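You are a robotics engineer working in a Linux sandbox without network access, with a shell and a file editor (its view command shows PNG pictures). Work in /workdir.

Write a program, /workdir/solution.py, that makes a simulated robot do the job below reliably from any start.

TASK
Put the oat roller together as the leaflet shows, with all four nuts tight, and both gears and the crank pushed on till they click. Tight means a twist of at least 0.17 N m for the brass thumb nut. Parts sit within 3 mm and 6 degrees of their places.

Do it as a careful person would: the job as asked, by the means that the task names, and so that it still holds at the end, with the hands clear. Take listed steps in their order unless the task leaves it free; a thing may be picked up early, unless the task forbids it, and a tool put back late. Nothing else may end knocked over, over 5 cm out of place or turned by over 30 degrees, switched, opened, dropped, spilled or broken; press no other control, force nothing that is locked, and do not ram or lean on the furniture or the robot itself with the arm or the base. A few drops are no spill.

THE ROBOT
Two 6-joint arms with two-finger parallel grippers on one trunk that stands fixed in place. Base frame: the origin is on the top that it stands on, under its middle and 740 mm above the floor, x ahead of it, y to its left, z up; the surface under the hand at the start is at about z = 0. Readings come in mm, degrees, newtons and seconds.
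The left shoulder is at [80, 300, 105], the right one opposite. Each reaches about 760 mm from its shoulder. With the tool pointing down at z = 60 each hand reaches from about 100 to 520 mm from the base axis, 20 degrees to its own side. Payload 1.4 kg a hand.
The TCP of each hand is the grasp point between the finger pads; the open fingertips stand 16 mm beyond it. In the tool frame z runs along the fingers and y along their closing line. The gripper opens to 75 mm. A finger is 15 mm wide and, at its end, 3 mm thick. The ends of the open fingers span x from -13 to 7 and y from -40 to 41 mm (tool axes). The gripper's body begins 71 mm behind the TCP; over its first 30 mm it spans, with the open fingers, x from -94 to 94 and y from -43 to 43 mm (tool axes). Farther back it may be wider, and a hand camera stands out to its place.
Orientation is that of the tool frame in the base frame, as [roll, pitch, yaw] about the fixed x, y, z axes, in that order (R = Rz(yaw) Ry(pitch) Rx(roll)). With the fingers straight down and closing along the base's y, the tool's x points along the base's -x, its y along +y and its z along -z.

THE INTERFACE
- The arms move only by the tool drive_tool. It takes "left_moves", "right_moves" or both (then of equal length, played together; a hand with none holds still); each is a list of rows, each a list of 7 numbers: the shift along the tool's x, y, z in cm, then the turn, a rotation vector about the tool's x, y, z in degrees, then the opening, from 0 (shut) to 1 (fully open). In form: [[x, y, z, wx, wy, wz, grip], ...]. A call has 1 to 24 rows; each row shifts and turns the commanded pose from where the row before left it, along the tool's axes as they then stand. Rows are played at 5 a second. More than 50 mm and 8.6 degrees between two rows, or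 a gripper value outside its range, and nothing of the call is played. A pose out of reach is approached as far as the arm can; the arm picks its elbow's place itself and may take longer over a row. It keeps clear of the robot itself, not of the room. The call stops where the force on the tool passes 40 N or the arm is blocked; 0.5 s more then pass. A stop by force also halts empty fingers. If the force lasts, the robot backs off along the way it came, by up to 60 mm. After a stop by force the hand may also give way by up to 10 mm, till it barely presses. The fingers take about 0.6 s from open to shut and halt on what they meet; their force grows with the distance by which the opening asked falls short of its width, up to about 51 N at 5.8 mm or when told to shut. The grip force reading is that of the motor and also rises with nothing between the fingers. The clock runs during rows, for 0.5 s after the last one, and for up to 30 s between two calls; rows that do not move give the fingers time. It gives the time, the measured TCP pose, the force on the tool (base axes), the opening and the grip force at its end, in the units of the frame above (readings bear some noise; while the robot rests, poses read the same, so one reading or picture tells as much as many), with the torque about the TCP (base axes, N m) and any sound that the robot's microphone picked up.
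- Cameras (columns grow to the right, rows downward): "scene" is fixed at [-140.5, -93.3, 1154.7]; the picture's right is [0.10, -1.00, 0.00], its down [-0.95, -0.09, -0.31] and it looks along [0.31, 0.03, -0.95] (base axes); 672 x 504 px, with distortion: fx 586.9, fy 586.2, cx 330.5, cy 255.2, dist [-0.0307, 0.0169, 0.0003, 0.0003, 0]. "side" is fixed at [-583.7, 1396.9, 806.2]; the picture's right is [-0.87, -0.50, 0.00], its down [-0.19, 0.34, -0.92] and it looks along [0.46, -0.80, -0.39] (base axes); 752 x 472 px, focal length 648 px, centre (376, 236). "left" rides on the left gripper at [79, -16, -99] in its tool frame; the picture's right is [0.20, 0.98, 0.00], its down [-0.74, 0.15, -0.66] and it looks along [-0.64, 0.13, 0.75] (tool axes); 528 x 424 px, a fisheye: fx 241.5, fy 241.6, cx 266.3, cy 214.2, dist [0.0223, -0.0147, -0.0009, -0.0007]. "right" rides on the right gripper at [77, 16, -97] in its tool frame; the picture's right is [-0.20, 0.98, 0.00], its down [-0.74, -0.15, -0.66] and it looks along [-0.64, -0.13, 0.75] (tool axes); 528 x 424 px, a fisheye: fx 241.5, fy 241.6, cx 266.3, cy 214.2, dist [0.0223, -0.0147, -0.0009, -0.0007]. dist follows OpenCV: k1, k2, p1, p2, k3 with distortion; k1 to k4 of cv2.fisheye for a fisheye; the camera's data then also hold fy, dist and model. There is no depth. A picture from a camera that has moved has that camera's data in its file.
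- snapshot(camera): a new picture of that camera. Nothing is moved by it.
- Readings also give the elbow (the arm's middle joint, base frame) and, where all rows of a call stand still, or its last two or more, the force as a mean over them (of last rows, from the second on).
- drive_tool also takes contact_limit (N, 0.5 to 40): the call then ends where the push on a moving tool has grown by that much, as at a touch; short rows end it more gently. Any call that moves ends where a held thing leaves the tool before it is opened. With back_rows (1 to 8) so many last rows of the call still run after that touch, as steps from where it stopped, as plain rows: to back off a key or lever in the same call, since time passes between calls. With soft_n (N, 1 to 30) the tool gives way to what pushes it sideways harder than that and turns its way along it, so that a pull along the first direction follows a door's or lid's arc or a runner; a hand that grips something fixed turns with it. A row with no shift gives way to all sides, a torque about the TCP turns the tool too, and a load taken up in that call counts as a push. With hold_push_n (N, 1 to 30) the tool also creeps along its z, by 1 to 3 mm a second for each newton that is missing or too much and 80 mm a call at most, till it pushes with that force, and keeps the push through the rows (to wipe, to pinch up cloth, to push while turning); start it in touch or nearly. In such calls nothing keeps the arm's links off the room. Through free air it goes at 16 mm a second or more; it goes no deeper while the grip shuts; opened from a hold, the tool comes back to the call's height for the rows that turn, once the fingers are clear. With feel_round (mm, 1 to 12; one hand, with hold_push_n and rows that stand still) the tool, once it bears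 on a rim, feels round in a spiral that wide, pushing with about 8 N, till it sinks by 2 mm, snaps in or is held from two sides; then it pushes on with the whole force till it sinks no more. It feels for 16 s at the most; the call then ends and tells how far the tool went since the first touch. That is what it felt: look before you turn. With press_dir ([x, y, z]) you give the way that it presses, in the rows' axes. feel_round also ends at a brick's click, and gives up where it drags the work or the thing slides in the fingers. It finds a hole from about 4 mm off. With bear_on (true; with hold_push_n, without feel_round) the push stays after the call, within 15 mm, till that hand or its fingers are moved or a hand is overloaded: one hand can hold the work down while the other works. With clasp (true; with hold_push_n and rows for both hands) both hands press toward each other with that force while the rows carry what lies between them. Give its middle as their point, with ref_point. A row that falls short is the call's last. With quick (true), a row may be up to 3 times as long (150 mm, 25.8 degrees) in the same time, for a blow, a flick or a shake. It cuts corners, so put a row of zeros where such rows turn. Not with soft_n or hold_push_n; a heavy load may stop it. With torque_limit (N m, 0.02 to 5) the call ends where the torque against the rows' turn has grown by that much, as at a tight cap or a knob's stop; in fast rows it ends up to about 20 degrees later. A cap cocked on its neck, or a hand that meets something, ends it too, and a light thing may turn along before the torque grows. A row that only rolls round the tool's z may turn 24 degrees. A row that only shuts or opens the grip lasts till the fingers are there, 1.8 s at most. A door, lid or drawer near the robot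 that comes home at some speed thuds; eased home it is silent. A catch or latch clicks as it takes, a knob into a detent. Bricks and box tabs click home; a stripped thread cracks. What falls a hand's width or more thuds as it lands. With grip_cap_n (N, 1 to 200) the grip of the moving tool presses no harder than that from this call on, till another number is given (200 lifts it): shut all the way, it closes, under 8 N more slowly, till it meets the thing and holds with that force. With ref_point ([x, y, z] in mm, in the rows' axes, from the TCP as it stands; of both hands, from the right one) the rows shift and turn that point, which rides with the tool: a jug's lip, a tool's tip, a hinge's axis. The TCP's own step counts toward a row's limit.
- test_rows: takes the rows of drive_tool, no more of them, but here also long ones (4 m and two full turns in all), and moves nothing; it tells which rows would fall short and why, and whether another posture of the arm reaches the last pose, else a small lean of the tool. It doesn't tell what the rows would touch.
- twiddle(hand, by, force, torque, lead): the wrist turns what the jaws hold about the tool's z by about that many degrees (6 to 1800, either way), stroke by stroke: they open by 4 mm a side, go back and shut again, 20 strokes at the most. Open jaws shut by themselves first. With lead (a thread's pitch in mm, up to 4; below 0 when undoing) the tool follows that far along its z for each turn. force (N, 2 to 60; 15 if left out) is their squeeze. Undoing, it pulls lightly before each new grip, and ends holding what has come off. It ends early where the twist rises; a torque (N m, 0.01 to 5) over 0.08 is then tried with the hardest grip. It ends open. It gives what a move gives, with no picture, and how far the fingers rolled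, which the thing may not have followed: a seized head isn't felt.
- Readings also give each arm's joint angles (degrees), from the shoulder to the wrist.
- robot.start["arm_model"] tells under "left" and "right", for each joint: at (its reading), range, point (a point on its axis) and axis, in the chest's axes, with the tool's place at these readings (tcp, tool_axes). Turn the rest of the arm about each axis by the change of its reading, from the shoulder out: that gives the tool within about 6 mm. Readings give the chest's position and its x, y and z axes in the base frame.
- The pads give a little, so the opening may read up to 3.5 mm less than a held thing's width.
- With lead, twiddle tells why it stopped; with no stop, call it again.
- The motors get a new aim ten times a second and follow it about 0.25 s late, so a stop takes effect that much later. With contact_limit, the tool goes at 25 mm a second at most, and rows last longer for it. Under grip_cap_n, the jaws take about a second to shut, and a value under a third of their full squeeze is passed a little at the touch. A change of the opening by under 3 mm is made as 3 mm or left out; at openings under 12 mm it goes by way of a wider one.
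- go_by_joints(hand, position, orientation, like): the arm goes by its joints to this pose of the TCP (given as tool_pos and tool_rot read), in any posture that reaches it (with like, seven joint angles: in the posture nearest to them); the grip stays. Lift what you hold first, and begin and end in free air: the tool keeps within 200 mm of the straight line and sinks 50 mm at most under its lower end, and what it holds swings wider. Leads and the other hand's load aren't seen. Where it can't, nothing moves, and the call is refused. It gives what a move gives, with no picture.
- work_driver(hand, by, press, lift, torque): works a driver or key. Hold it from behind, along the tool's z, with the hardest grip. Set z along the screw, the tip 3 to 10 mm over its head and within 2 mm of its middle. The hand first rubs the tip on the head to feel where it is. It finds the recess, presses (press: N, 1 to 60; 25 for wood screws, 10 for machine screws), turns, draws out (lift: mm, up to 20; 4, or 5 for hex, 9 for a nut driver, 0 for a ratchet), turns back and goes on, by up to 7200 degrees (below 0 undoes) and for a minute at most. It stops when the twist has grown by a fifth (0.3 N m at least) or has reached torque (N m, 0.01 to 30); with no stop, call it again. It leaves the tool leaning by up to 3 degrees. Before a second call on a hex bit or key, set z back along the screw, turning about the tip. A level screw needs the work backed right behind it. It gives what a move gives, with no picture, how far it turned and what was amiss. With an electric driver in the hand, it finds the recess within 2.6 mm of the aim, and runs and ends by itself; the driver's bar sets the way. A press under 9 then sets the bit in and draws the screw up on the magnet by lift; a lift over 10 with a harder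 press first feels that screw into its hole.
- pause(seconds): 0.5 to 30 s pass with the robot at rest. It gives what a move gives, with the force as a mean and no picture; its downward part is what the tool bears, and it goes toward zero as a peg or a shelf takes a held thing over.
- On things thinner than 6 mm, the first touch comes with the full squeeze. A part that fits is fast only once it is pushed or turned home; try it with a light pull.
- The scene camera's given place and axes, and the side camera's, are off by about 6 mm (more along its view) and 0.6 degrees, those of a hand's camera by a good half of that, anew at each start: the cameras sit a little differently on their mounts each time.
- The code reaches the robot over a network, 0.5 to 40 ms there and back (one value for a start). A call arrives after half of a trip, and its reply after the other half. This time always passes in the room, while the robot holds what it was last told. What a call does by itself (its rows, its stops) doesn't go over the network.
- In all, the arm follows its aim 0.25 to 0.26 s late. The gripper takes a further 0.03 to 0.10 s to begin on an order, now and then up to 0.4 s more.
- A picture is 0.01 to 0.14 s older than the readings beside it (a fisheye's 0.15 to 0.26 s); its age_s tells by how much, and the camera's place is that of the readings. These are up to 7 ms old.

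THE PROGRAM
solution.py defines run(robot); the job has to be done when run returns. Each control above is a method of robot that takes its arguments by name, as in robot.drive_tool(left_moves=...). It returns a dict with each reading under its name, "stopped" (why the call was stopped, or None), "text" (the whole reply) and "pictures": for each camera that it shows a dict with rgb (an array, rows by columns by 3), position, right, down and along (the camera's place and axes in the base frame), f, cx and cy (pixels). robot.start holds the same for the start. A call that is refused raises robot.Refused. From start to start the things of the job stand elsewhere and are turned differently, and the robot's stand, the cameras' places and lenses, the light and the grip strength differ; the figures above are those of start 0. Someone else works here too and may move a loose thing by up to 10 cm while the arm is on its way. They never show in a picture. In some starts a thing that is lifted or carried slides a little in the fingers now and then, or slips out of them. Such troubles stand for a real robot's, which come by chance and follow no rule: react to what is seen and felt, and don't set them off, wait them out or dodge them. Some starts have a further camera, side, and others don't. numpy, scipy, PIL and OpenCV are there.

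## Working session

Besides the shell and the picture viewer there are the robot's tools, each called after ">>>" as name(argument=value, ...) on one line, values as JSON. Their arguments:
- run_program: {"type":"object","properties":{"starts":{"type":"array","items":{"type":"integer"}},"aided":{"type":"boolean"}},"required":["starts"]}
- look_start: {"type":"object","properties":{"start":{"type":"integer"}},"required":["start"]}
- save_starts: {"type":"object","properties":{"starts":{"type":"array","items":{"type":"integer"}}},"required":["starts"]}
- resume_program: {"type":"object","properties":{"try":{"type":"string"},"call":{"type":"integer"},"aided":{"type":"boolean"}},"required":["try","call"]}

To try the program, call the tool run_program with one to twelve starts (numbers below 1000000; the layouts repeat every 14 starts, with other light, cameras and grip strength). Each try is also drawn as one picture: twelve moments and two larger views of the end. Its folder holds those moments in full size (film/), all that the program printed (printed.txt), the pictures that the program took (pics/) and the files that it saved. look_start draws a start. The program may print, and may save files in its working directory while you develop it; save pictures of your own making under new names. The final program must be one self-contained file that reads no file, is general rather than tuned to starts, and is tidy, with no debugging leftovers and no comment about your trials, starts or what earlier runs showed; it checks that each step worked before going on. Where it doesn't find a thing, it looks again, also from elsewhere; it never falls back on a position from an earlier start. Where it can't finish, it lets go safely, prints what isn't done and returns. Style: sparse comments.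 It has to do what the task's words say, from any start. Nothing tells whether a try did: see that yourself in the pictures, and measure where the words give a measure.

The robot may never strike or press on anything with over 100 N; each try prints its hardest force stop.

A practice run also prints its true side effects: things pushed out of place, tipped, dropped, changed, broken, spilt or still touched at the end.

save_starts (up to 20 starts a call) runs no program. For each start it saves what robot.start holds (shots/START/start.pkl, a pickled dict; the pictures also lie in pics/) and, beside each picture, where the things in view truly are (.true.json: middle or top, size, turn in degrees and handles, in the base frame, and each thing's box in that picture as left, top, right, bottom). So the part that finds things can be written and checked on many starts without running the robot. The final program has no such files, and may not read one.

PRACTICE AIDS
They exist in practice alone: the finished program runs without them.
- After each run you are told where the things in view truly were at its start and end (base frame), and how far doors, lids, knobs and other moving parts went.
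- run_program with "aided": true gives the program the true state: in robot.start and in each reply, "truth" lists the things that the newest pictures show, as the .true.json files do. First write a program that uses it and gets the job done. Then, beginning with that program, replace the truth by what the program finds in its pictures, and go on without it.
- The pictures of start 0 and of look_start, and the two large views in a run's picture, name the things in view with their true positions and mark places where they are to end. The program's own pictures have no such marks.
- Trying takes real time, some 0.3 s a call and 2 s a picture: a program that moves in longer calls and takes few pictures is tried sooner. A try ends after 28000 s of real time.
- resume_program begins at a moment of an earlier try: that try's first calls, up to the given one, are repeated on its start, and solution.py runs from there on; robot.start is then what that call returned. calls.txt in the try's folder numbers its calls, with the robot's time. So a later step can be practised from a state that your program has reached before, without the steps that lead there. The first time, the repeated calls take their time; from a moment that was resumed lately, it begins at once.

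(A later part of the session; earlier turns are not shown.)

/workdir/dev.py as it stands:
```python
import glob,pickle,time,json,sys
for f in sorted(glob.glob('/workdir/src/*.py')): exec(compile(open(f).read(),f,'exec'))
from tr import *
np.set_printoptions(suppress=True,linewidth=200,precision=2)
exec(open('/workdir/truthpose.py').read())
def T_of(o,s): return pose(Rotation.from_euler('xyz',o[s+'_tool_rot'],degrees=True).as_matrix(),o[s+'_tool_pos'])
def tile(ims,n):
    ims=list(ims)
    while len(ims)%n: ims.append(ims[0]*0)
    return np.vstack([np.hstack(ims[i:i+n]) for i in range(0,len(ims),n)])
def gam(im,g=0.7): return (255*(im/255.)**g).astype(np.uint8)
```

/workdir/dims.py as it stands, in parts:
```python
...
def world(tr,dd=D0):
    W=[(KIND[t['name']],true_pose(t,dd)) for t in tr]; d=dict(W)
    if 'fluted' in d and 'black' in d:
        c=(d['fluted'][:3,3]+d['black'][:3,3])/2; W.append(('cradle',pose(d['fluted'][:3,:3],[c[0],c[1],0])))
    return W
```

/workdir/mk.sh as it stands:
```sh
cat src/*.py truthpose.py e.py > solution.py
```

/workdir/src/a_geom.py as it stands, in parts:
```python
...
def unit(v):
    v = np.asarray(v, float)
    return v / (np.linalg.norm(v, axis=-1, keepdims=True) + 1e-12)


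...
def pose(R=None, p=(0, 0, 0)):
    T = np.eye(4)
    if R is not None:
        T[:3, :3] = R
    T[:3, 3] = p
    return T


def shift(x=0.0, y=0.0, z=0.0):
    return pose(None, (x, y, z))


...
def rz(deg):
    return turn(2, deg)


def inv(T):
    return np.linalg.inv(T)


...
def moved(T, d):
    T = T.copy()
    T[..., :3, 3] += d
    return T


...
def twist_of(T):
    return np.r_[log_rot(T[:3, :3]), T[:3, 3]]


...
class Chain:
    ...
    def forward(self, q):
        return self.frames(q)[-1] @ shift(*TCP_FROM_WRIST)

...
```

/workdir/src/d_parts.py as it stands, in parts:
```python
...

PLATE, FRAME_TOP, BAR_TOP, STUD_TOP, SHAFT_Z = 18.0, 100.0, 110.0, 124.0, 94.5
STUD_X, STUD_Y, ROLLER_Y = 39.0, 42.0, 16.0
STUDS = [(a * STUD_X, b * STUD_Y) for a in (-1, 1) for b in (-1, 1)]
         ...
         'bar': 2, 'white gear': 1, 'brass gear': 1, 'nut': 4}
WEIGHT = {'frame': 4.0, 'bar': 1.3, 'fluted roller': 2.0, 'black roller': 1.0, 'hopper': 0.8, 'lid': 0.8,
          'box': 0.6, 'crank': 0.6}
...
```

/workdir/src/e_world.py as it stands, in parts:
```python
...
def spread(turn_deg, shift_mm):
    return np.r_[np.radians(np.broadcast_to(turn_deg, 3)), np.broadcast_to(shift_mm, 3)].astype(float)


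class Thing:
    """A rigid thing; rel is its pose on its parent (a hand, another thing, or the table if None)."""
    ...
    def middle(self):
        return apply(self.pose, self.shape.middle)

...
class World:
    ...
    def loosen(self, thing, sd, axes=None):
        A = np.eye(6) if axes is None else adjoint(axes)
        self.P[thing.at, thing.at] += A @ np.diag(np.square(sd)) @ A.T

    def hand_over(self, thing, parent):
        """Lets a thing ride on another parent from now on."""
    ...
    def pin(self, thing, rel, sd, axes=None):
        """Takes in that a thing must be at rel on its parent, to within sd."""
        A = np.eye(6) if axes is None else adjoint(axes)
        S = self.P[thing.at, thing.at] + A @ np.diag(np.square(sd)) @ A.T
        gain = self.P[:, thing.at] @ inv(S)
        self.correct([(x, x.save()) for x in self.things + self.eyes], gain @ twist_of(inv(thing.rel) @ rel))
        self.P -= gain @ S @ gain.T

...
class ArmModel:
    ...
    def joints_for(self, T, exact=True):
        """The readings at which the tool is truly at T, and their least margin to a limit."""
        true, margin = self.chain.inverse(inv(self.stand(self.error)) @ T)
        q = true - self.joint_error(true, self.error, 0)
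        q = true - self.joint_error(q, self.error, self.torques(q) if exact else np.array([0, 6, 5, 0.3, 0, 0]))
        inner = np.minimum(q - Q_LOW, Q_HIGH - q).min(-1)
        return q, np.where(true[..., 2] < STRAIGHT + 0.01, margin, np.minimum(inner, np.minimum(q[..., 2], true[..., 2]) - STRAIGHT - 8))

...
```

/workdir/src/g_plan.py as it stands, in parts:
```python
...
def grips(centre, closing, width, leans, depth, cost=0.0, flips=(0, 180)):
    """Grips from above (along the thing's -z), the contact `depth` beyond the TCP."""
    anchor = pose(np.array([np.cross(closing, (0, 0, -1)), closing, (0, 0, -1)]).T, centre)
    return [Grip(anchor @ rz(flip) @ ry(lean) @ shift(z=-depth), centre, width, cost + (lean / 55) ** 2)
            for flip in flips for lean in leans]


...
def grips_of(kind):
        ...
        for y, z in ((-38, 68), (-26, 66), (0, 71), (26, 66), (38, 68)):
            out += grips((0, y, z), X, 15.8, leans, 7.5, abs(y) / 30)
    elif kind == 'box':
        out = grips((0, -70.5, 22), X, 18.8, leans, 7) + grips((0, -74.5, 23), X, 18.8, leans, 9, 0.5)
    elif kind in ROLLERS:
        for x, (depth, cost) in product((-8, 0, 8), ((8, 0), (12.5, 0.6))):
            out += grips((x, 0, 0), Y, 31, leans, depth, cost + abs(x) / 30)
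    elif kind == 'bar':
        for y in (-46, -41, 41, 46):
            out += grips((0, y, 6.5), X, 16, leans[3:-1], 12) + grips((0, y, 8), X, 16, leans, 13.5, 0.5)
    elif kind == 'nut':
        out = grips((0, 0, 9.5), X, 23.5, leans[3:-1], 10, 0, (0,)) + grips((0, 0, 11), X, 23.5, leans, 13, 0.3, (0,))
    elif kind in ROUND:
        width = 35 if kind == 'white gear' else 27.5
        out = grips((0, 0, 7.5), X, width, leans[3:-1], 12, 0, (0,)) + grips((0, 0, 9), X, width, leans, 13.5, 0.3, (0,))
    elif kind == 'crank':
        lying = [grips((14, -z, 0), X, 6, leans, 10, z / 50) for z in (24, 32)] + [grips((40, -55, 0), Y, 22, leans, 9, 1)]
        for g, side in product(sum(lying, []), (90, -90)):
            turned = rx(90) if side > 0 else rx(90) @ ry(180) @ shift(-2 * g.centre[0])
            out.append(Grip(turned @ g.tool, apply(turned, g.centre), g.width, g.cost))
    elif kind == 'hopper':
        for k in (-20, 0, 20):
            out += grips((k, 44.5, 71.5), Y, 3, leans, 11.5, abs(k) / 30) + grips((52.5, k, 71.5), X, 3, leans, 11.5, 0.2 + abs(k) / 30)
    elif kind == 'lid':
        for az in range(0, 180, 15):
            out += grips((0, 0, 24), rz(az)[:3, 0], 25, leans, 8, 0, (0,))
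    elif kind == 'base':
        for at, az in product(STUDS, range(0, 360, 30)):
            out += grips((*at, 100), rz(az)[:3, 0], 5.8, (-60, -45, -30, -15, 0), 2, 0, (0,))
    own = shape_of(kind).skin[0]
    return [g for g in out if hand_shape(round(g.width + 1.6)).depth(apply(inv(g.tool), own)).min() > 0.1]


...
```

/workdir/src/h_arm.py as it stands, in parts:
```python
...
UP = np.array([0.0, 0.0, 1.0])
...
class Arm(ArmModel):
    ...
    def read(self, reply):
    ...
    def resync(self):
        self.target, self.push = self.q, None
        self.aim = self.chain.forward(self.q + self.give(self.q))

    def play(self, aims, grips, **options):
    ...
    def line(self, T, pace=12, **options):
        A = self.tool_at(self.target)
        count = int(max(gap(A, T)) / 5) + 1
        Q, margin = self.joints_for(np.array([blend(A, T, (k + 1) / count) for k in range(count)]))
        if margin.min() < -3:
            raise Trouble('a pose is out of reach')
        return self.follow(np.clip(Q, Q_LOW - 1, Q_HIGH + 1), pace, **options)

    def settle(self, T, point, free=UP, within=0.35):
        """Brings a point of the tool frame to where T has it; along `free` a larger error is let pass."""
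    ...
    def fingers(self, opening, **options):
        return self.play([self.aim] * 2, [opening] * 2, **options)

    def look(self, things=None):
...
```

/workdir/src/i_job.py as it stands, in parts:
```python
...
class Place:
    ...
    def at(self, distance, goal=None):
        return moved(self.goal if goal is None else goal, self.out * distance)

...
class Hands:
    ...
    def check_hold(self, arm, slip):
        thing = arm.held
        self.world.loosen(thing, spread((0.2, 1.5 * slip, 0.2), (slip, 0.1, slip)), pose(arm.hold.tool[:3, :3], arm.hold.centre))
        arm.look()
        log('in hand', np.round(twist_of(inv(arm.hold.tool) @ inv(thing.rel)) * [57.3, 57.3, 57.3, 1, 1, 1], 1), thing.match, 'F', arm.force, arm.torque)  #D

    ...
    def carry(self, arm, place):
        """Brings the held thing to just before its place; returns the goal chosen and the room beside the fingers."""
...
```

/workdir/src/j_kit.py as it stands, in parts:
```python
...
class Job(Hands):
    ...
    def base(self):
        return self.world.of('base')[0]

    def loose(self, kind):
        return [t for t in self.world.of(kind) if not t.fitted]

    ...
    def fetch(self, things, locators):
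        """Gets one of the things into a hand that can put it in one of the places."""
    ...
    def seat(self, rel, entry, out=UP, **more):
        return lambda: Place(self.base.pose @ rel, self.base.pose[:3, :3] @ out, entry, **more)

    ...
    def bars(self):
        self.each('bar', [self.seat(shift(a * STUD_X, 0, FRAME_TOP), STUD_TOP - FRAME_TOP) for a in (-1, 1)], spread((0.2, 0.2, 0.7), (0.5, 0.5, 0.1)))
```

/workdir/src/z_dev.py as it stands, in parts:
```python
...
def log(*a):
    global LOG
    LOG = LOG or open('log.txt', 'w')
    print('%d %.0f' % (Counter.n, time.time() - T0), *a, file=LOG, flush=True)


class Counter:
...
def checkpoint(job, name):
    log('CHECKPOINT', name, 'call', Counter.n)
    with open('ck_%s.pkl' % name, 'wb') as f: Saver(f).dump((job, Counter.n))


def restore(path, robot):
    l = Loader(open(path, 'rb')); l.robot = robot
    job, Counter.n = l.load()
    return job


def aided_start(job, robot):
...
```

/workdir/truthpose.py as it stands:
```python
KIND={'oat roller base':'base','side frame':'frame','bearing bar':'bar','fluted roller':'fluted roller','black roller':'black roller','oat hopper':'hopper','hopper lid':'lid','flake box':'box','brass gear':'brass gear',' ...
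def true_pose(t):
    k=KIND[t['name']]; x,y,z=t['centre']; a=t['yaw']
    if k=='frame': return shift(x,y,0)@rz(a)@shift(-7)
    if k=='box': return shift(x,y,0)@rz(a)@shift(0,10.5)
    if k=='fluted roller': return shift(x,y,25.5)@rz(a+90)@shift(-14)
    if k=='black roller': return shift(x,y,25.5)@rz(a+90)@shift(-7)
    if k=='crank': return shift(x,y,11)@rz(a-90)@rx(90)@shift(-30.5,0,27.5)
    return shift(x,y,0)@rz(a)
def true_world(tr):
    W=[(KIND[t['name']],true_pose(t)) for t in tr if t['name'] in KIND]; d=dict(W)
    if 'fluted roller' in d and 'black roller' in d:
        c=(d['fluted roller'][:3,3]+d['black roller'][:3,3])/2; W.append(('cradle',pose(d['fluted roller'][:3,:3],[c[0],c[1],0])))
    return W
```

View /workdir/v/a.png

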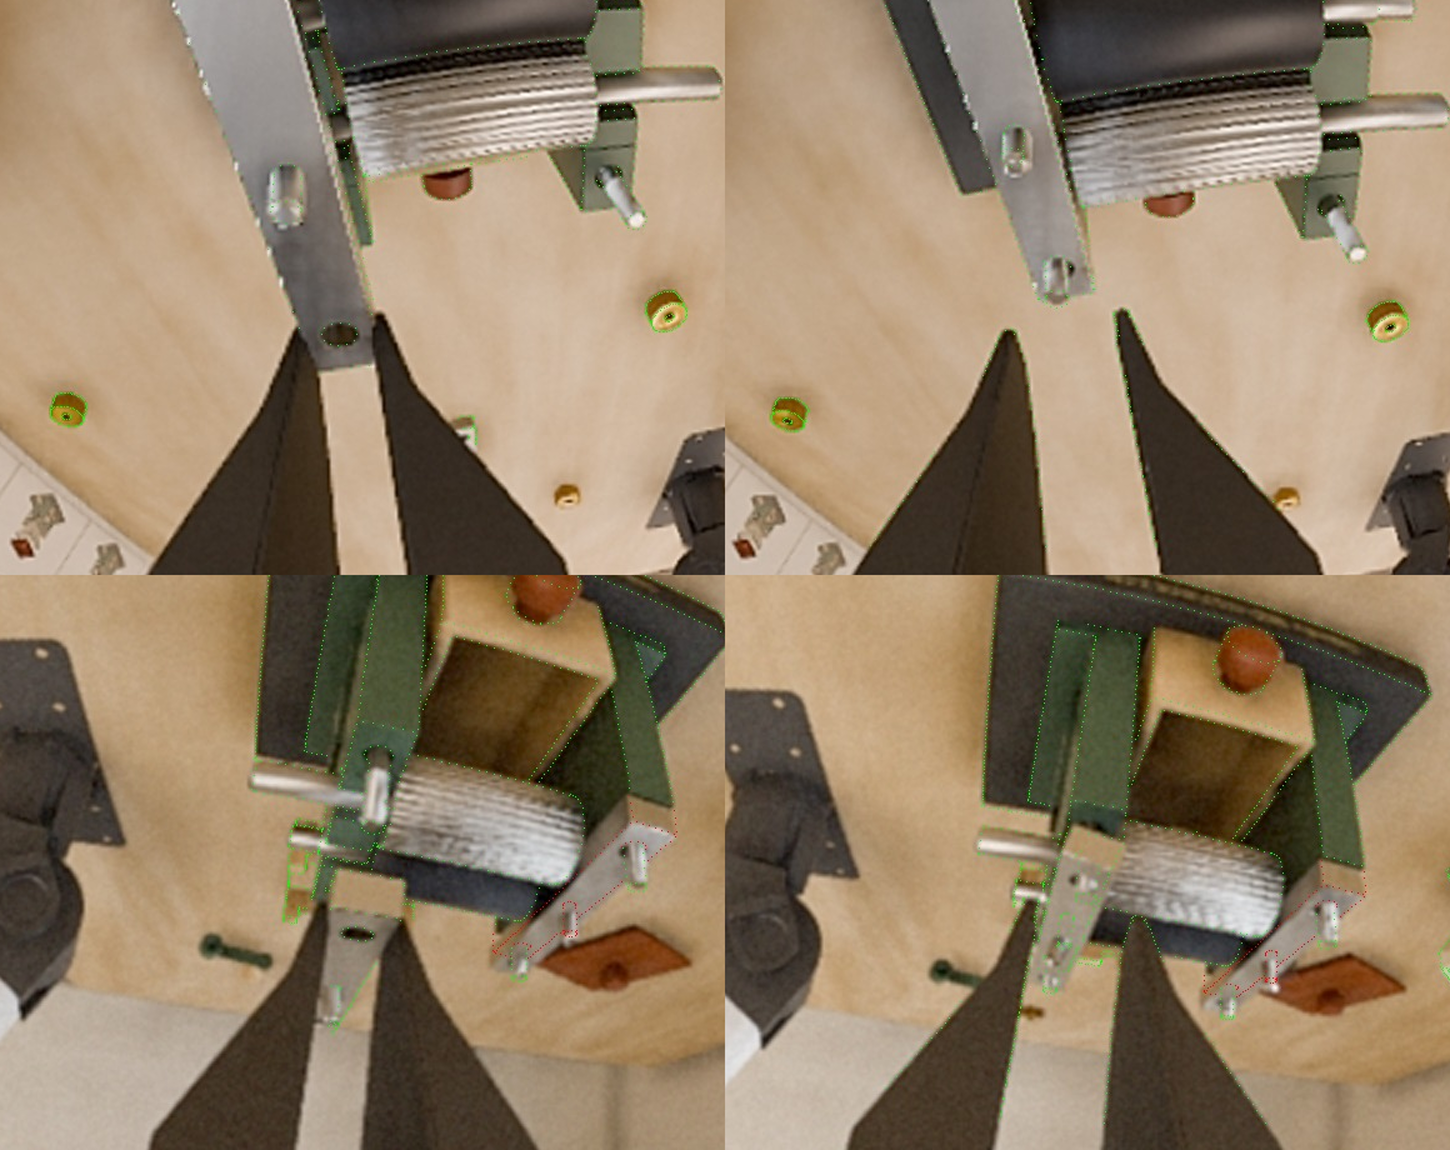

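```bash
cd /workdir
python3 - <<'E'
p='src/d_parts.py'; s=open(p).read()
s=s.replace("18.0, 100.0, 110.0, 124.0, 94.5","20.0, 102.0, 112.0, 124.0, 96.5")
s=s.replace("'fluted roller': 2.0, 'black roller': 1.0","'fluted roller': 3.5, 'black roller': 3.5")
open(p,'w').write(s)
p='src/g_plan.py'; s=open(p).read()
s=s.replace("""        for y in (-46, -41, 41, 46):
            out += grips((0, y, 6.5), X, 16, leans[3:-1], 12) + grips((0, y, 8), X, 16, leans, 13.5, 0.5)
""","""        for az in range(0, 360, 15):
            out += grips((0, 0, 16.5), rz(az)[:3, 0], 4.8, (-15, 0, 15), 11.8, 0, (0,))
            out += grips((0, 0, 18), rz(az)[:3, 0], 4.8, (-45, -38, -28, 28), 13, 0.2, (0,))
""")
s=s.replace("""        for az in range(0, 180, 15):
            out += grips((0, 0, 24)""","""        for az in range(0, 180, 15):
            out += grips((0, 0, 24)""")
s=s.replace("for az in range(0, 360, 15):\n            out += grips((0, 0, 16.5)","for az in range(0, 180, 15):\n            out += grips((0, 0, 16.5)")
open(p,'w').write(s)
p='src/i_job.py'; s=open(p).read()
s=s.replace("spread((0.2, 1.5 * slip, 0.2), (slip, 0.1, slip))","slip * spread((0.4, 1.5, 0.8), (1, 0.1, 1))")
open(p,'w').write(s)
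E
python3 - <<'E'
exec(open('dev.py').read())
for k in ('bar','nut','white gear','brass gear','crank','hopper','lid'):
    g=grips_of(k); print(k,len(g),sorted({round(np.degrees(np.arccos(-x.tool[2,2]))) for x in g}))
E
cat > e.py <<'E'
def run(robot):
    robot=Counter(robot)
    try:
        job=Job(robot); aided_start(job,robot)
        t=Thing(job.world,'leaflet',shift(621,77,0)@rz(-1)); job.world.things.append(t)
        for a in job.arms:
            a.look(); a.look()
        for step in ('frames','box','rollers','bars'):
            getattr(job,step)(); checkpoint(job,step)
    except Exception: log(traceback.format_exc())
E
sh mk.sh
```

```text
bar 84 [0, 15, 28, 38, 45]
nut 14 [0, 15, 30, 40, 45, 47, 55]
white gear 14 [0, 15, 30, 40, 45, 47, 55]
brass gear 14 [0, 15, 30, 40, 45, 47, 55]
crank 62 [35, 43, 50, 60, 75, 90, 105, 120, 130, 137]
hopper 73 [0, 15, 30, 40, 47, 55]
lid 108 [0, 15, 30, 40, 45, 47, 55]
```

>>> run_program(starts=[4,18], aided=true)

```text
start 4: the program ran to its end; ended at 124 s after 70 calls; force stops 0; side effects: none; picture: runs/011_start4/film.png
truly, at the start (base frame, mm): oat roller base middle [277.0, -183.0, 62.0], turned 179.0 degrees; side frame middle [112.0, -100.0, 41.0], turned 9.0 degrees; bearing bar middle [287.0, 168.0, 11.0], turned -1.0 degrees; side frame middle [475.0, 261.0, 41.0], turned 5.0 degrees; bearing bar middle [337.0, 17.0, 11.0], turned -103.0 degrees; fluted roller middle [233.0, -394.0, 26.0], turned -180.0 degrees; black roller middle [293.0, -386.0, 26.0], turned -180.0 degrees; oat hopper middle [517.0, -214.0, 38.0], turned 57.0 degrees; hopper lid middle [502.0, -442.0, 17.0], turned 65.0 degrees; flake box middle [463.0, -86.0, 20.0], turned -94.0 degrees; brass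 gear middle [249.0, -666.0, 6.0], turned -7.0 degrees; white gear middle [368.0, -297.0, 6.0], turned 129.0 degrees; roller crank middle [170.0, -580.0, 11.0], turned -16.0 degrees; brass thumb nut middle [201.0, 253.0, 8.0], turned -12.0 degrees; brass thumb nut middle [540.0, 17.0, 8.0], turned 107.0 degrees; brass thumb nut middle [312.0, 274.0, 8.0], turned -173.0 degrees
truly, at the end (base frame, mm): oat roller base middle [277.0, -183.0, 62.0], turned 179.0 degrees; side frame middle [323.0, -183.0, 61.0], turned 0.0 degrees; bearing bar middle [287.0, 168.0, 11.0], turned -1.0 degrees; side frame middle [231.0, -182.0, 61.0], turned 179.0 degrees; bearing bar middle [337.0, 17.0, 11.0], turned -103.0 degrees; fluted roller middle [233.0, -394.0, 26.0], turned -180.0 degrees; black roller middle [293.0, -386.0, 26.0], turned -180.0 degrees; oat hopper middle [517.0, -214.0, 38.0], turned 57.0 degrees; hopper lid middle [502.0, -442.0, 17.0], turned 65.0 degrees; flake box middle [500.0, -50.0, 20.0], turned -94.0 degrees; brass gear middle [249.0, -666.0, 6.0], turned -7.0 degrees; white gear middle [368.0, -297.0, 6.0], turned 129.0 degrees; roller crank middle [170.0, -580.0, 11.0], turned -16.0 degrees; brass thumb nut middle [201.0, 253.0, 8.0], turned -12.0 degrees; brass thumb nut middle [540.0, 17.0, 8.0], turned 107.0 degrees; brass thumb nut middle [312.0, 274.0, 8.0], turned -173.0 degrees

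start 18: the program ran to its end; ended at 218 s after 130 calls; force stops 0; side effects: oat idler is still touched; picture: runs/011_start18/film.png
truly, at the start (base frame, mm): oat roller base middle [277.0, -183.0, 62.0], turned 179.0 degrees; side frame middle [112.0, -100.0, 41.0], turned 9.0 degrees; bearing bar middle [287.0, 168.0, 11.0], turned -1.0 degrees; side frame middle [475.0, 261.0, 41.0], turned 5.0 degrees; bearing bar middle [337.0, 17.0, 11.0], turned -103.0 degrees; fluted roller middle [233.0, -394.0, 26.0], turned -180.0 degrees; black roller middle [293.0, -386.0, 26.0], turned -180.0 degrees; oat hopper middle [517.0, -214.0, 38.0], turned 57.0 degrees; hopper lid middle [502.0, -442.0, 17.0], turned 65.0 degrees; flake box middle [463.0, -86.0, 20.0], turned -94.0 degrees; brass gear middle [249.0, -666.0, 6.0], turned -7.0 degrees; white gear middle [368.0, -297.0, 6.0], turned 129.0 degrees; roller crank middle [170.0, -580.0, 11.0], turned -16.0 degrees; brass thumb nut middle [201.0, 253.0, 8.0], turned -12.0 degrees; brass thumb nut middle [540.0, 17.0, 8.0], turned 107.0 degrees; brass thumb nut middle [312.0, 274.0, 8.0], turned -173.0 degrees
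truly, at the end (base frame, mm): oat roller base middle [277.0, -183.0, 62.0], turned 179.0 degrees; side frame middle [323.0, -183.0, 61.0], turned -1.0 degrees; bearing bar middle [287.0, 168.0, 11.0], turned -1.0 degrees; side frame middle [230.0, -181.0, 61.0], turned 179.0 degrees; bearing bar middle [337.0, 17.0, 11.0], turned -103.0 degrees; fluted roller middle [265.0, -166.0, 96.0], turned 89.0 degrees; black roller middle [291.0, -385.0, 48.0], turned 179.0 degrees; oat hopper middle [517.0, -214.0, 38.0], turned 57.0 degrees; hopper lid middle [502.0, -442.0, 17.0], turned 65.0 degrees; flake box middle [278.0, -172.0, 40.0], turned 179.0 degrees; brass gear middle [249.0, -666.0, 6.0], turned -7.0 degrees; white gear middle [368.0, -297.0, 6.0], turned 129.0 degrees; roller crank middle [170.0, -580.0, 11.0], turned -16.0 degrees; brass thumb nut middle [201.0, 253.0, 8.0], turned -12.0 degrees; brass thumb nut middle [540.0, 17.0, 8.0], turned 107.0 degrees; brass thumb nut middle [312.0, 274.0, 8.0], turned -173.0 degrees
```

```bash
cd /workdir; for d in runs/011*; do echo $d; grep -E "SEATED|down|bite|Trouble|Error|CHECK|!" $d/log.txt | cut -c1-200; done
```

```text
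runs/011_start18
25 68 bite (0, 0) left 97.5 of 104.0 F [ 2.65 -3.44  2.12] [ 0.03  0.01 -0.01] off [ 0.2  0.1  0.2 -0.4  0.4 97.5]
26 79 down F [ 1.01 -0.26 -1.99] [ 0.08  0.1  -0.06] off [-0.1 -0.2 -0.  -2.3  0.9  0.3]
29 86 SEATED frame 0.6830960131918123 [-0.  -0.1  0.2 -0.7  0.5  0.1]
68 229 bite (0, 0) left 99.6 of 104.0 F [-0.05 -0.04 -0.07] [0.04 0.01 0.01] off [ 0.1 -0.2 -0.2  0.9 -0.2 99.6]
69 243 down F [ 1.08 -2.94  3.76] [-0.11  0.04  0.02] off [ 0.1  0.1 -0.1  0.5 -1.1  0.9]
72 248 SEATED frame 0.7619042384473631 [ 0.   0.1 -0.   1.  -0.8  0.1]
72 248 CHECKPOINT frames call 72
89 295 bite (0, 0) left 78.5 of 82.0 F [-2.28  1.92  0.66] [ 0.06 -0.01  0.01] off [ 0.1 -0.   0.2 -0.3  0.3 78.5]
90 304 down F [ 1.31 -1.04  1.24] [0.1  0.05 0.01] off [ 0.3 -0.   0.1 -0.4  2.   0.4]
93 310 SEATED box 0.7038665471657903 [-0.1 -0.   0.3 -1.   1.3  0.1]
93 310 CHECKPOINT box call 93
111 368 bite (0, 0) left 19.0 of 21 F [ 1.39 -0.06  8.06] [-0.09 -0.23 -0.06] off [-0.4  0.5  0.2 -1.5 -4.3 18.5]
118 388 bite (0, 0) left 17.6 of 21 F [-3.24 -1.02  0.06] [-0.02  0.03 -0.01] off [ 0.  -0.1 -0.2  0.4 -2.4 17.5]
119 393 down F [1.74 0.72 2.46] [-0.01 -0.09  0.03] off [-0.3  0.  -0.2 -0.   0.1  0.9]
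122 399 SEATED fluted roller 0.8280452137594084 [-0.3  0.2 -0.3 -0.1 -0.9  0.2]
    raise Trouble('the %s cannot be put in place as it is held' % thing.kind)
<run_path>.Trouble: the black roller cannot be put in place as it is held
runs/011_start4
26 64 bite (0, 0) left 98.1 of 104.0 F [ 2.08 -2.53  1.66] [ 0.04  0.   -0.01] off [ 0.2  0.3  0.3 -1.   0.5 98.1]
27 74 down F [ 0.39  0.51 -1.1 ] [0.15 0.02 0.  ] off [-0.3  0.1  0.2 -1.4  0.6 -0.3]
30 82 SEATED frame 0.7646576855780587 [ 0.   0.   0.9 -0.1  0.6  0.2]
63 210 bite (0, 0) left 99.5 of 104.0 F [1.04 0.27 0.51] [ 0.1  -0.01  0.02] off [ 0.2 -0.3  0.1 -0.1  0.9 99.5]
64 225 down F [0.8  0.19 1.81] [-0.36  0.01 -0.02] off [ 0.  -0.1  0.1 -0.5  0.6  1. ]
67 231 SEATED frame 0.8369828243854348 [ 0.   0.1  0.2  0.1 -0.   0.1]
67 231 CHECKPOINT frames call 67
    raise Trouble('the %s is not where it was' % thing.kind)
<run_path>.Trouble: the box is not where it was
```

```bash
cd /workdir
cat > e.py <<'E'
def tw(job,arm,**kw):
    r=job.robot.twiddle(hand=arm.side,**kw); arm.read(r); arm.resync(); arm.grip=arm.opening
    log('TW',kw,'tool',np.round(twist_of(inv(job.base.pose)@arm.pose)*[57.3,57.3,57.3,1,1,1],1),'open',arm.opening,'clock',r['clock'],r['stopped'])
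    return r
def run(robot):
    robot=Counter(robot)
    try:
        job=restore('/workdir/runs/010_start4/ck_rollers.pkl',robot)
        for t in job.world.things:
            if t.fitted: t.rel=moved(t.rel,2*UP)
        job.bars(); checkpoint(job,'bars')
        locs=[job.seat(shift(x,y,BAR_TOP), STUD_TOP-BAR_TOP, upright=True) for x,y in STUDS]
        arm,thing,k=job.fetch(job.loose('nut'),locs)
        turn,spare=job.carry(arm,locs[k]())
        for _ in range(2):
            place=locs[k](); arm.line(place.at(place.entry+3)@turn@inv(thing.rel),6); arm.look()
        place=locs[k](); T=place.at(place.entry+2.5)@turn@inv(thing.rel); arm.line(T); arm.settle(T,thing.rel[:3,3])
        job.k=k; checkpoint(job,'nut')
        for d in (2,4,6,8):
            arm.line(moved(T,-d*UP),1.5,trust=0,rest=3)
            log('press',d,np.round(twist_of(inv(place.goal@turn)@thing.pose)*[57.3,57.3,57.3,1,1,1],1),arm.force)
            if arm.force[2]>7: break
        arm.look()
        checkpoint(job,'nutdown')
        job.world.hand_over(thing,job.base); arm.load=0
        for i in range(3):
            r=tw(job,arm,by=360,lead=1.0)
            if i==0: log(r['text'])
            job.world.loosen(thing,spread(1,(0.5,0.5,2))); arm.look(); log('nut',np.round(thing.rel[:3,3],1),thing.match)
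    except Exception: log(traceback.format_exc())
E
sh mk.sh
```

```text
(no output)
```

>>> resume_program(try="010_start4", call=147, aided=true)

```text
start 4: the program ran to its end; ended at 442 s after 74 calls; force stops 0; side effects: none; picture: runs/012_start4/film.png
truly, at the start (base frame, mm): oat roller base middle [277.0, -183.0, 62.0], turned 179.0 degrees; side frame middle [112.0, -100.0, 41.0], turned 9.0 degrees; bearing bar middle [287.0, 168.0, 11.0], turned -1.0 degrees; side frame middle [475.0, 261.0, 41.0], turned 5.0 degrees; bearing bar middle [337.0, 17.0, 11.0], turned -103.0 degrees; fluted roller middle [233.0, -394.0, 26.0], turned -180.0 degrees; black roller middle [293.0, -386.0, 26.0], turned -180.0 degrees; oat hopper middle [517.0, -214.0, 38.0], turned 57.0 degrees; hopper lid middle [502.0, -442.0, 17.0], turned 65.0 degrees; flake box middle [463.0, -86.0, 20.0], turned -94.0 degrees; brass gear middle [249.0, -666.0, 6.0], turned -7.0 degrees; white gear middle [368.0, -297.0, 6.0], turned 129.0 degrees; roller crank middle [170.0, -580.0, 11.0], turned -16.0 degrees; brass thumb nut middle [201.0, 253.0, 8.0], turned -12.0 degrees; brass thumb nut middle [540.0, 17.0, 8.0], turned 107.0 degrees; brass thumb nut middle [312.0, 274.0, 8.0], turned -173.0 degrees
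truly, at the end (base frame, mm): oat roller base middle [277.0, -183.0, 62.0], turned 179.0 degrees; side frame middle [324.0, -183.0, 61.0], turned 0.0 degrees; bearing bar middle [316.0, -184.0, 113.0], turned -2.0 degrees; side frame middle [231.0, -183.0, 61.0], turned 180.0 degrees; bearing bar middle [238.0, -182.0, 113.0], turned 180.0 degrees; fluted roller middle [263.0, -167.0, 96.0], turned 90.0 degrees; black roller middle [270.0, -199.0, 96.0], turned 91.0 degrees; oat hopper middle [517.0, -214.0, 38.0], turned 57.0 degrees; hopper lid middle [502.0, -442.0, 17.0], turned 65.0 degrees; flake box middle [278.0, -171.0, 40.0], turned 179.0 degrees; brass gear middle [249.0, -666.0, 6.0], turned -7.0 degrees; white gear middle [368.0, -297.0, 6.0], turned 129.0 degrees; roller crank middle [170.0, -580.0, 11.0], turned -16.0 degrees; brass thumb nut middle [201.0, 253.0, 8.0], turned -12.0 degrees; brass thumb nut middle [540.0, 17.0, 8.0], turned 107.0 degrees; brass thumb nut middle [312.0, 274.0, 8.0], turned -173.0 degrees
```

```bash
cd /workdir; d=$(ls -d runs/* | tail -1); echo $d; grep -v "  look" $d/log.txt | cut -c1-330
```

```text
runs/012_start4
147 380 PICK bar right [287. 169.  -0.] tool z [ 0.34  0.33 -0.88] x [-0.64 -0.61 -0.47] centre [ 0.  0. 18.] cost 0.4591735537190082 (np.float64(1.0868800847942077), np.int64(0), 6)
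155 403 settle [-0.31  0.21  0.31]
156 405 closed 4.4 for 4.8 rel [ 0.1  0.   0.  -0.1  0.4 -0.3]
158 409 in hand [-0.1  1.   0.5 -0.3  0.  -0.4] 0.88696331468558 F [ 0.58  1.93 -0.85] [0.06 0.01 0.  ]
158 409 CARRY bar 0.6239265167395307 tool z [ 0.32  0.32 -0.89]
160 418 in hand [-0.4  1.2  0.7 -0.2 -0.  -0.6] 0.9423193282338674 F [1.57 0.7  0.97] [-0.02  0.01 -0.04]
167 434 settle [ 0.14 -0.06 -0.29]
168 439 bite (0, 0) left 17.5 of 22.0 F [ 0.62 -0.03  0.59] [-0.03  0.03  0.01] off [ 0.  -0.2 -0.1 -0.3 -0.1 17.5]
169 444 down F [-0.75 -0.51 10.31] [-0.1   0.02  0.05] off [ 0.2 -0.7  0.   0.8  1.1  2.7]
172 449 SEATED bar 0.41198712921232006 [-0.   0.  -0.3  1.4  0.8  0.1]
172 450 PICK bar right [337.  18.  -0.] tool z [-0.25  0.4  -0.88] x [ 0.47 -0.75 -0.47] centre [ 0.  0. 18.] cost 0.4591735537190082 (np.float64(1.2443146043458457), np.int64(1), 6)
177 460 settle [-0.17 -0.26  0.11]
178 462 closed 4.4 for 4.8 rel [ 0.  -0.4  0.   0.2  0.3 -0.2]
180 466 in hand [ 0.2 -0.5 -0.4  0.5  0.2  0.6] 0.919876907675392 F [ 0.75  0.87 -0.91] [0.03 0.01 0.  ]
180 466 CARRY bar 0.8539915969111407 tool z [ 0.34  0.33 -0.88]
182 474 in hand [-0.4  0.6  0.2  0.2  0.   0.5] 0.9538849003571532 F [ 1.01 -0.17  0.77] [-0.01  0.    0.06]
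186 483 settle [ 0.16 -0.15  0.38]
187 488 bite (0, 0) left 17.8 of 22.0 F [ 0.62 -0.13  0.96] [-0.02  0.04 -0.01] off [-0.1 -0.  -0.2 -0.   0.3 17.8]
188 493 down F [-2.5  -1.55 12.29] [-0.16  0.    0.01] off [-0.5  0.5  0.  -0.2 -1.3  2.4]
191 498 SEATED bar 0.9277438536271102 [-0.1  0.1  0.3  0.2 -0.3  0.1]
191 498 CHECKPOINT bars call 191
191 499 PICK nut right [151.  29.  -0.] tool z [-0.  0. -1.] x [ 0.97 -0.26 -0.  ] centre [0.  0.  9.5] cost 0.0 (np.float64(0.9230427599996427), np.int64(17), 6)
198 512 settle [ 0.36 -0.34  0.66]
199 514 closed 22.6 for 23.5 rel [-0.1  0.2  0.   0.4  0.2 -0.7]
201 518 in hand [-0.   0.2 -0.   0.1  0.  -0.5] 0.8904100916941083 F [-0.54  0.46 -1.44] [ 0.   -0.03 -0.01]
201 518 CARRY nut 2.896912098675572 tool z [-0. -0. -1.]
203 528 in hand [-0.2 -0.6 -0.   0.5 -0.  -1. ] 0.9511240315998974 F [ 0.26  1.09 -0.24] [ 0.01 -0.01  0.01]
210 541 settle [ 0.01 -0.06 -0.4 ]
210 541 CHECKPOINT nut call 210
211 545 press 2 [-0.1  0.1  0.2  0.2 -0.4 12.9] [0.75 1.12 0.44]
212 550 press 4 [ 0.   0.   0.2 -0.  -0.  10.9] [0.92 1.19 0.48]
213 556 press 6 [ 0.1  0.1 -0.1 -0.7  0.   9.1] [0.22 0.01 0.57]
214 565 press 8 [ 0.1  0.1 -0.2 -0.5  0.4  7.2] [0.43 0.69 0.61]
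215 566 CHECKPOINT nutdown call 215
216 638    ! ['fingers rolled: 360.0', 'strokes: 4']
216 638 TW {'by': 360, 'lead': 1.0} tool [126.6 127.4  -0.4  39.3 -42.6 137.1] open 36.1 clock 379.5 None
216 638 clock: 379.5
left_tool_pos: [319.3, 395.3, 324.8]
left_tool_rot: [179.7, 58.1, -160.3]
left_force: [-0.1, 0.5, -0.7]
left_mean force: [-0.02, 0.08, -0.1]
left_wrist_torque: [-0.05, 0.0, -0.01]
left_opening: 25.5
left_finger_force: 0.1
left_joint angles: [-20.2, -28.5, 0.0, 95.2, 55.2, 89.9, -0.3]
left_elbow: [-39.1, 263.2, 336.9]
right_tool_pos: [238.2, -138.7, 136.9]
right_tool_rot: [-179.8, 1.1, -92.8]
right_force: [-0.1, -0.6, -0.8]
right_mean force: [-1.07, -0.6, -0.76]
right_wrist_torque: [0.02, -0.02, 0.06]
right_opening: 36.1
right_finger_force: 0.0
right_joint angles: [48.4, -0.7, 0.0, 102.4, 77.3, 89.5, -38.9]
right_elbow: [71.0, -287.0, 368.9]
chest position: [-0.1, -0.0, 105.0]
chest axes: [[1.0, 0.0, 0.0], [0.0, 1.0, 0.0], [0.0, 0.0, 1.0]]
fingers rolled: 360.0
strokes: 4
217 640 nut [ 39.1 -42.2 117.9] 0.9557491282537727
218 725    ! ['fingers rolled: 360.0', 'strokes: 4']
218 725 TW {'by': 360, 'lead': 1.0} tool [125.4 128.6  -0.3  39.5 -42.6 135.8] open 36.1 clock 410.7 None
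219 727 nut [ 39.1 -42.  116.9] 0.9472725689145478
220 813    ! ['fingers rolled: 360.0', 'strokes: 4']
220 813 TW {'by': 360, 'lead': 1.0} tool [125.4 128.8  -0.2  39.7 -42.3 134.4] open 36.1 clock 441.5 None
221 815 nut [ 39.4 -42.1 116.2] 0.9122090390097993
```

```bash
cd /workdir
cat > e.py <<'E'
def rub(arm,T,pattern,loops):
    v=unit(T[:3,1]*[1,1,0]); w=np.cross(UP,v)
    aims=[moved(T,a*v+b*w) for a,b in pattern]*loops
    A=arm.chain.forward(arm.joints_for(np.array(aims))[0])
    arm.play(list(A),[arm.grip]*len(A))
def run(robot):
    robot=Counter(robot)
    try:
        job=restore('/workdir/runs/012_start4/ck_nutdown.pkl',robot)
        arm=next(a for a in job.arms if a.held); thing=arm.held
        goal=job.base.pose@shift(*STUDS[job.k],BAR_TOP)
        hold=inv(thing.rel)
        job.world.hand_over(thing,job.base); arm.load=0
        arm.fingers(26.5)
        T=moved(arm.pose,(116+16-arm.pose[2,3])*UP); arm.line(T)
        def see(tag):
            arm.target=arm.q
            arm.line(T); job.world.loosen(thing,spread(1,(0.3,0.3,2))); arm.look(); log(tag,'nut',np.round(thing.rel[:3,3],1),thing.match,Counter.last.get('clock'))
        see('start')
        def pat(p,a,n): return [(s*p,s*b) for s in (1,-1) for b in np.linspace(-a,a,n)]
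        for tag,pattern,loops in (('A',pat(5,9,4),6),('B',pat(5,9,3),8),('C',pat(7,11,3),8),('D',pat(7,11,2),12)):
            rub(arm,T,pattern,loops); see(tag)
    except Exception: log(traceback.format_exc())
E
sh mk.sh
```

```text
(no output)
```

>>> resume_program(try="012_start4", call=215, aided=true)

```text
start 4: the program ran to its end; ended at 403 s after 20 calls; force stops 0; side effects: none; picture: runs/013_start4/film.png
truly, at the start (base frame, mm): oat roller base middle [277.0, -183.0, 62.0], turned 179.0 degrees; side frame middle [112.0, -100.0, 41.0], turned 9.0 degrees; bearing bar middle [287.0, 168.0, 11.0], turned -1.0 degrees; side frame middle [475.0, 261.0, 41.0], turned 5.0 degrees; bearing bar middle [337.0, 17.0, 11.0], turned -103.0 degrees; fluted roller middle [233.0, -394.0, 26.0], turned -180.0 degrees; black roller middle [293.0, -386.0, 26.0], turned -180.0 degrees; oat hopper middle [517.0, -214.0, 38.0], turned 57.0 degrees; hopper lid middle [502.0, -442.0, 17.0], turned 65.0 degrees; flake box middle [463.0, -86.0, 20.0], turned -94.0 degrees; brass gear middle [249.0, -666.0, 6.0], turned -7.0 degrees; white gear middle [368.0, -297.0, 6.0], turned 129.0 degrees; roller crank middle [170.0, -580.0, 11.0], turned -16.0 degrees; brass thumb nut middle [201.0, 253.0, 8.0], turned -12.0 degrees; brass thumb nut middle [540.0, 17.0, 8.0], turned 107.0 degrees; brass thumb nut middle [312.0, 274.0, 8.0], turned -173.0 degrees
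truly, at the end (base frame, mm): oat roller base middle [277.0, -183.0, 62.0], turned 179.0 degrees; side frame middle [324.0, -183.0, 61.0], turned 0.0 degrees; bearing bar middle [316.0, -184.0, 113.0], turned -2.0 degrees; side frame middle [231.0, -183.0, 61.0], turned 180.0 degrees; bearing bar middle [238.0, -182.0, 113.0], turned 180.0 degrees; fluted roller middle [263.0, -167.0, 96.0], turned 90.0 degrees; black roller middle [270.0, -199.0, 96.0], turned 91.0 degrees; oat hopper middle [517.0, -214.0, 38.0], turned 57.0 degrees; hopper lid middle [502.0, -442.0, 17.0], turned 65.0 degrees; flake box middle [278.0, -171.0, 40.0], turned 179.0 degrees; brass gear middle [249.0, -666.0, 6.0], turned -7.0 degrees; white gear middle [368.0, -297.0, 6.0], turned 129.0 degrees; roller crank middle [170.0, -580.0, 11.0], turned -16.0 degrees; brass thumb nut middle [201.0, 253.0, 8.0], turned -12.0 degrees; brass thumb nut middle [540.0, 17.0, 8.0], turned 107.0 degrees; brass thumb nut middle [312.0, 274.0, 8.0], turned -173.0 degrees
```

```bash
cd /workdir; d=$(ls -d runs/* | tail -1); echo $d; cat $d/log.txt | cut -c1-330; head -3 runs/012_start4/calls.txt; tail -3 runs/012_start4/calls.txt
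```

```text
runs/013_start4
219 165   look right pic219 [0.4 0.1] bas77 fra66 bar54 fra75 bar84 flu59 bla66 hop83 box68 whi73 nut98 nut85 F90
219 165 start nut [ 39.1 -42.6 118.2] 0.8657933816321134 None
223 208   look right pic223 [0.3 0.2] bas77 fra71 bar52 fra72 bar85 flu65 bla62 hop83 box66 whi78 nut96 nut88 F86
223 208 A nut [ 39.  -42.4 118.1] 0.8873099567183871 None
227 252   look right pic227 [0.1 0.1] bas74 fra69 bar68 fra75 bar82 flu67 bla65 hop85 box69 whi79 nut97 nut82 F88
227 253 B nut [ 39.1 -42.4 118. ] 0.8502632021041374 None
231 301   look right pic231 [0.1 0. ] bas78 fra69 bar82 fra77 bar85 flu62 bla58 hop85 box68 whi76 nut96 nut86 F89
231 301 C nut [ 39.1 -42.3 117.4] 0.8735238682322788 None
235 350   look right pic235 [0.1 0. ] bas79 fra95 bar86 fra77 bar79 flu59 bla63 hop85 box64 whi79 nut97 nut86 F89
235 350 D nut [ 39.1 -42.2 116.7] 0.8697126599130337 None
1 0.2 s snapshot
2 0.6 s snapshot
3 0.8 s snapshot
219 410.7 s snapshot
220 441.5 s twiddle
221 441.5 s snapshot
```

```bash
cd /workdir; cat > e.py <<'E'
def rub(arm,T,pattern,loops,rest=0):
    v=unit(T[:3,1]*[1,1,0]); w=np.cross(UP,v)
    aims=[moved(T,a*v+b*w) for a,b in pattern]*loops
    aims+=aims[-1:]*rest
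    A=arm.chain.forward(arm.joints_for(np.array(aims))[0])
    arm.play(list(A),[arm.grip]*len(A))
    d=arm.pose[:3,3]-T[:3,3]
    return np.round([d@v,d@w,d[2]],1),np.round([arm.force@v,arm.force@w,arm.force[2]],1)
def nut_truth(robot,arm):
    r=robot.snapshot(camera=arm.side)
    return [(t['centre'][2],t['yaw']) for t in r['truth'] if 'nut' in t['name'] and t['centre'][2]>50]
def run(robot):
    robot=Counter(robot)
    try:
        job=restore('/workdir/runs/012_start4/ck_bars.pkl',robot)
        locs=[job.seat(shift(x,y,BAR_TOP), STUD_TOP-BAR_TOP, upright=True) for x,y in STUDS]
        nuts=[t for t in job.loose('nut') if np.linalg.norm(t.middle[:2]-[152,28])>20]
        arm,thing,k=job.fetch(nuts,locs)
        turn,spare=job.carry(arm,locs[k]())
        for _ in range(2):
            place=locs[k](); arm.line(place.at(place.entry+3)@turn@inv(thing.rel),6); arm.look()
        place=locs[k](); T=place.at(place.entry+2.5)@turn@inv(thing.rel); arm.line(T); arm.settle(T,thing.rel[:3,3])
        job.k=k
        for d in (6,9,11):
            arm.line(moved(T,-d*UP),3,trust=0,rest=3)
            log('press',d,np.round(twist_of(inv(place.goal@turn)@thing.pose)*[57.3,57.3,57.3,1,1,1],1),arm.force,nut_truth(robot,arm))
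            if arm.force[2]>6: break
        job.world.hand_over(thing,job.base); arm.load=0; arm.target=arm.q; job.arm,job.nut=arm,thing
        arm.play([arm.chain.forward(arm.q)]*2,[0,26.5])
        T=job.T=moved(arm.pose,(116+16-arm.pose[2,3])*UP); arm.line(T)
        log('open',arm.opening,nut_truth(robot,arm))
        checkpoint(job,'open')
        for p in (5,8):
            for s in (1,-1):
                log('press',p,rub(arm,T,[(s*p,-s*8)],1,2),nut_truth(robot,arm))
                log('slide',p,rub(arm,T,[(s*p,s*b) for b in (-4,0,4,8)],1,2),nut_truth(robot,arm))
    except Exception: log(traceback.format_exc())
E
sh mk.sh
```

```text
(no output)
```

>>> resume_program(try="012_start4", call=191, aided=true)

```text
start 4: the program ran to its end; ended at 333 s after 9 calls; force stops 0; side effects: oat nut1 is still touched; picture: runs/014_start4/film.png
truly, at the start (base frame, mm): oat roller base middle [277.0, -183.0, 62.0], turned 179.0 degrees; side frame middle [112.0, -100.0, 41.0], turned 9.0 degrees; bearing bar middle [287.0, 168.0, 11.0], turned -1.0 degrees; side frame middle [475.0, 261.0, 41.0], turned 5.0 degrees; bearing bar middle [337.0, 17.0, 11.0], turned -103.0 degrees; fluted roller middle [233.0, -394.0, 26.0], turned -180.0 degrees; black roller middle [293.0, -386.0, 26.0], turned -180.0 degrees; oat hopper middle [517.0, -214.0, 38.0], turned 57.0 degrees; hopper lid middle [502.0, -442.0, 17.0], turned 65.0 degrees; flake box middle [463.0, -86.0, 20.0], turned -94.0 degrees; brass gear middle [249.0, -666.0, 6.0], turned -7.0 degrees; white gear middle [368.0, -297.0, 6.0], turned 129.0 degrees; roller crank middle [170.0, -580.0, 11.0], turned -16.0 degrees; brass thumb nut middle [201.0, 253.0, 8.0], turned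 -12.0 degrees; brass thumb nut middle [540.0, 17.0, 8.0], turned 107.0 degrees; brass thumb nut middle [312.0, 274.0, 8.0], turned -173.0 degrees
truly, at the end (base frame, mm): oat roller base middle [277.0, -183.0, 62.0], turned 179.0 degrees; side frame middle [324.0, -183.0, 61.0], turned 0.0 degrees; bearing bar middle [316.0, -184.0, 116.0], turned -2.0 degrees; side frame middle [231.0, -181.0, 61.0], turned 179.0 degrees; bearing bar middle [238.0, -183.0, 113.0], turned 179.0 degrees; fluted roller middle [263.0, -166.0, 96.0], turned 89.0 degrees; black roller middle [270.0, -197.0, 96.0], turned 89.0 degrees; oat hopper middle [517.0, -214.0, 38.0], turned 57.0 degrees; hopper lid middle [502.0, -442.0, 17.0], turned 65.0 degrees; flake box middle [278.0, -171.0, 40.0], turned 179.0 degrees; brass gear middle [249.0, -666.0, 6.0], turned -7.0 degrees; white gear middle [368.0, -297.0, 6.0], turned 129.0 degrees; roller crank middle [170.0, -580.0, 11.0], turned -16.0 degrees; brass thumb nut middle [201.0, 253.0, 8.0], turned -12.0 degrees; brass thumb nut middle [540.0, 17.0, 27.0], turned 107.0 degrees; brass thumb nut middle [312.0, 274.0, 8.0], turned -173.0 degrees
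```

```bash
cd /workdir; d=$(ls -d runs/* | tail -1); echo $d; grep -v "  look" $d/log.txt | cut -c1-330
```

```text
runs/014_start4
191 99 relay nut [6, 5] 256
191 99 PICK nut left [540.  17.  -0.] tool z [ 0.44 -0.23 -0.87] x [-0.76  0.41 -0.5 ] centre [ 0.  0. 11.] cost 0.5975206611570247 (np.float64(0.6292174310985376), np.int64(21), 6)
197 119 settle [-0.29 -0.42  0.22]
198 121 closed 22.9 for 23.5 rel [-0.2  0.  -0.1 -0.1 -0.5 -0.2]
200 125 in hand [-0.1 -0.7  0.1  0.6 -0.  -0.4] 0.7250472816789665 F [-1.46  0.84 -1.99] [-0.04 -0.02  0.  ]
200 125 Traceback (most recent call last):
  File "solution.py", line 1720, in run
    arm,thing,k=job.fetch(nuts,locs)
                ~~~~~~~~~^^^^^^^^^^^
  File "solution.py", line 1568, in fetch
    self.relay(min(things, key=lambda t: np.linalg.norm(t.middle - places[0].goal[:3, 3])), places)
    ~~~~~~~~~~^^^^^^^^^^^^^^^^^^^^^^^^^^^^^^^^^^^^^^^^^^^^^^^^^^^^^^^^^^^^^^^^^^^^^^^^^^^^^^^^^^^^^
  File "solution.py", line 1556, in relay
    return self.set_down(arm, stops[s])
           ~~~~~~~~~~~~~^^^^^^^^^^^^^^^
  File "solution.py", line 1450, in set_down
    _, spare = self.carry(arm, place)
               ~~~~~~~~~~^^^^^^^^^^^^
  File "solution.py", line 1441, in carry
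    raise Trouble('the %s cannot be put in place as it is held' % thing.kind)
<run_path>.Trouble: the nut cannot be put in place as it is held
```

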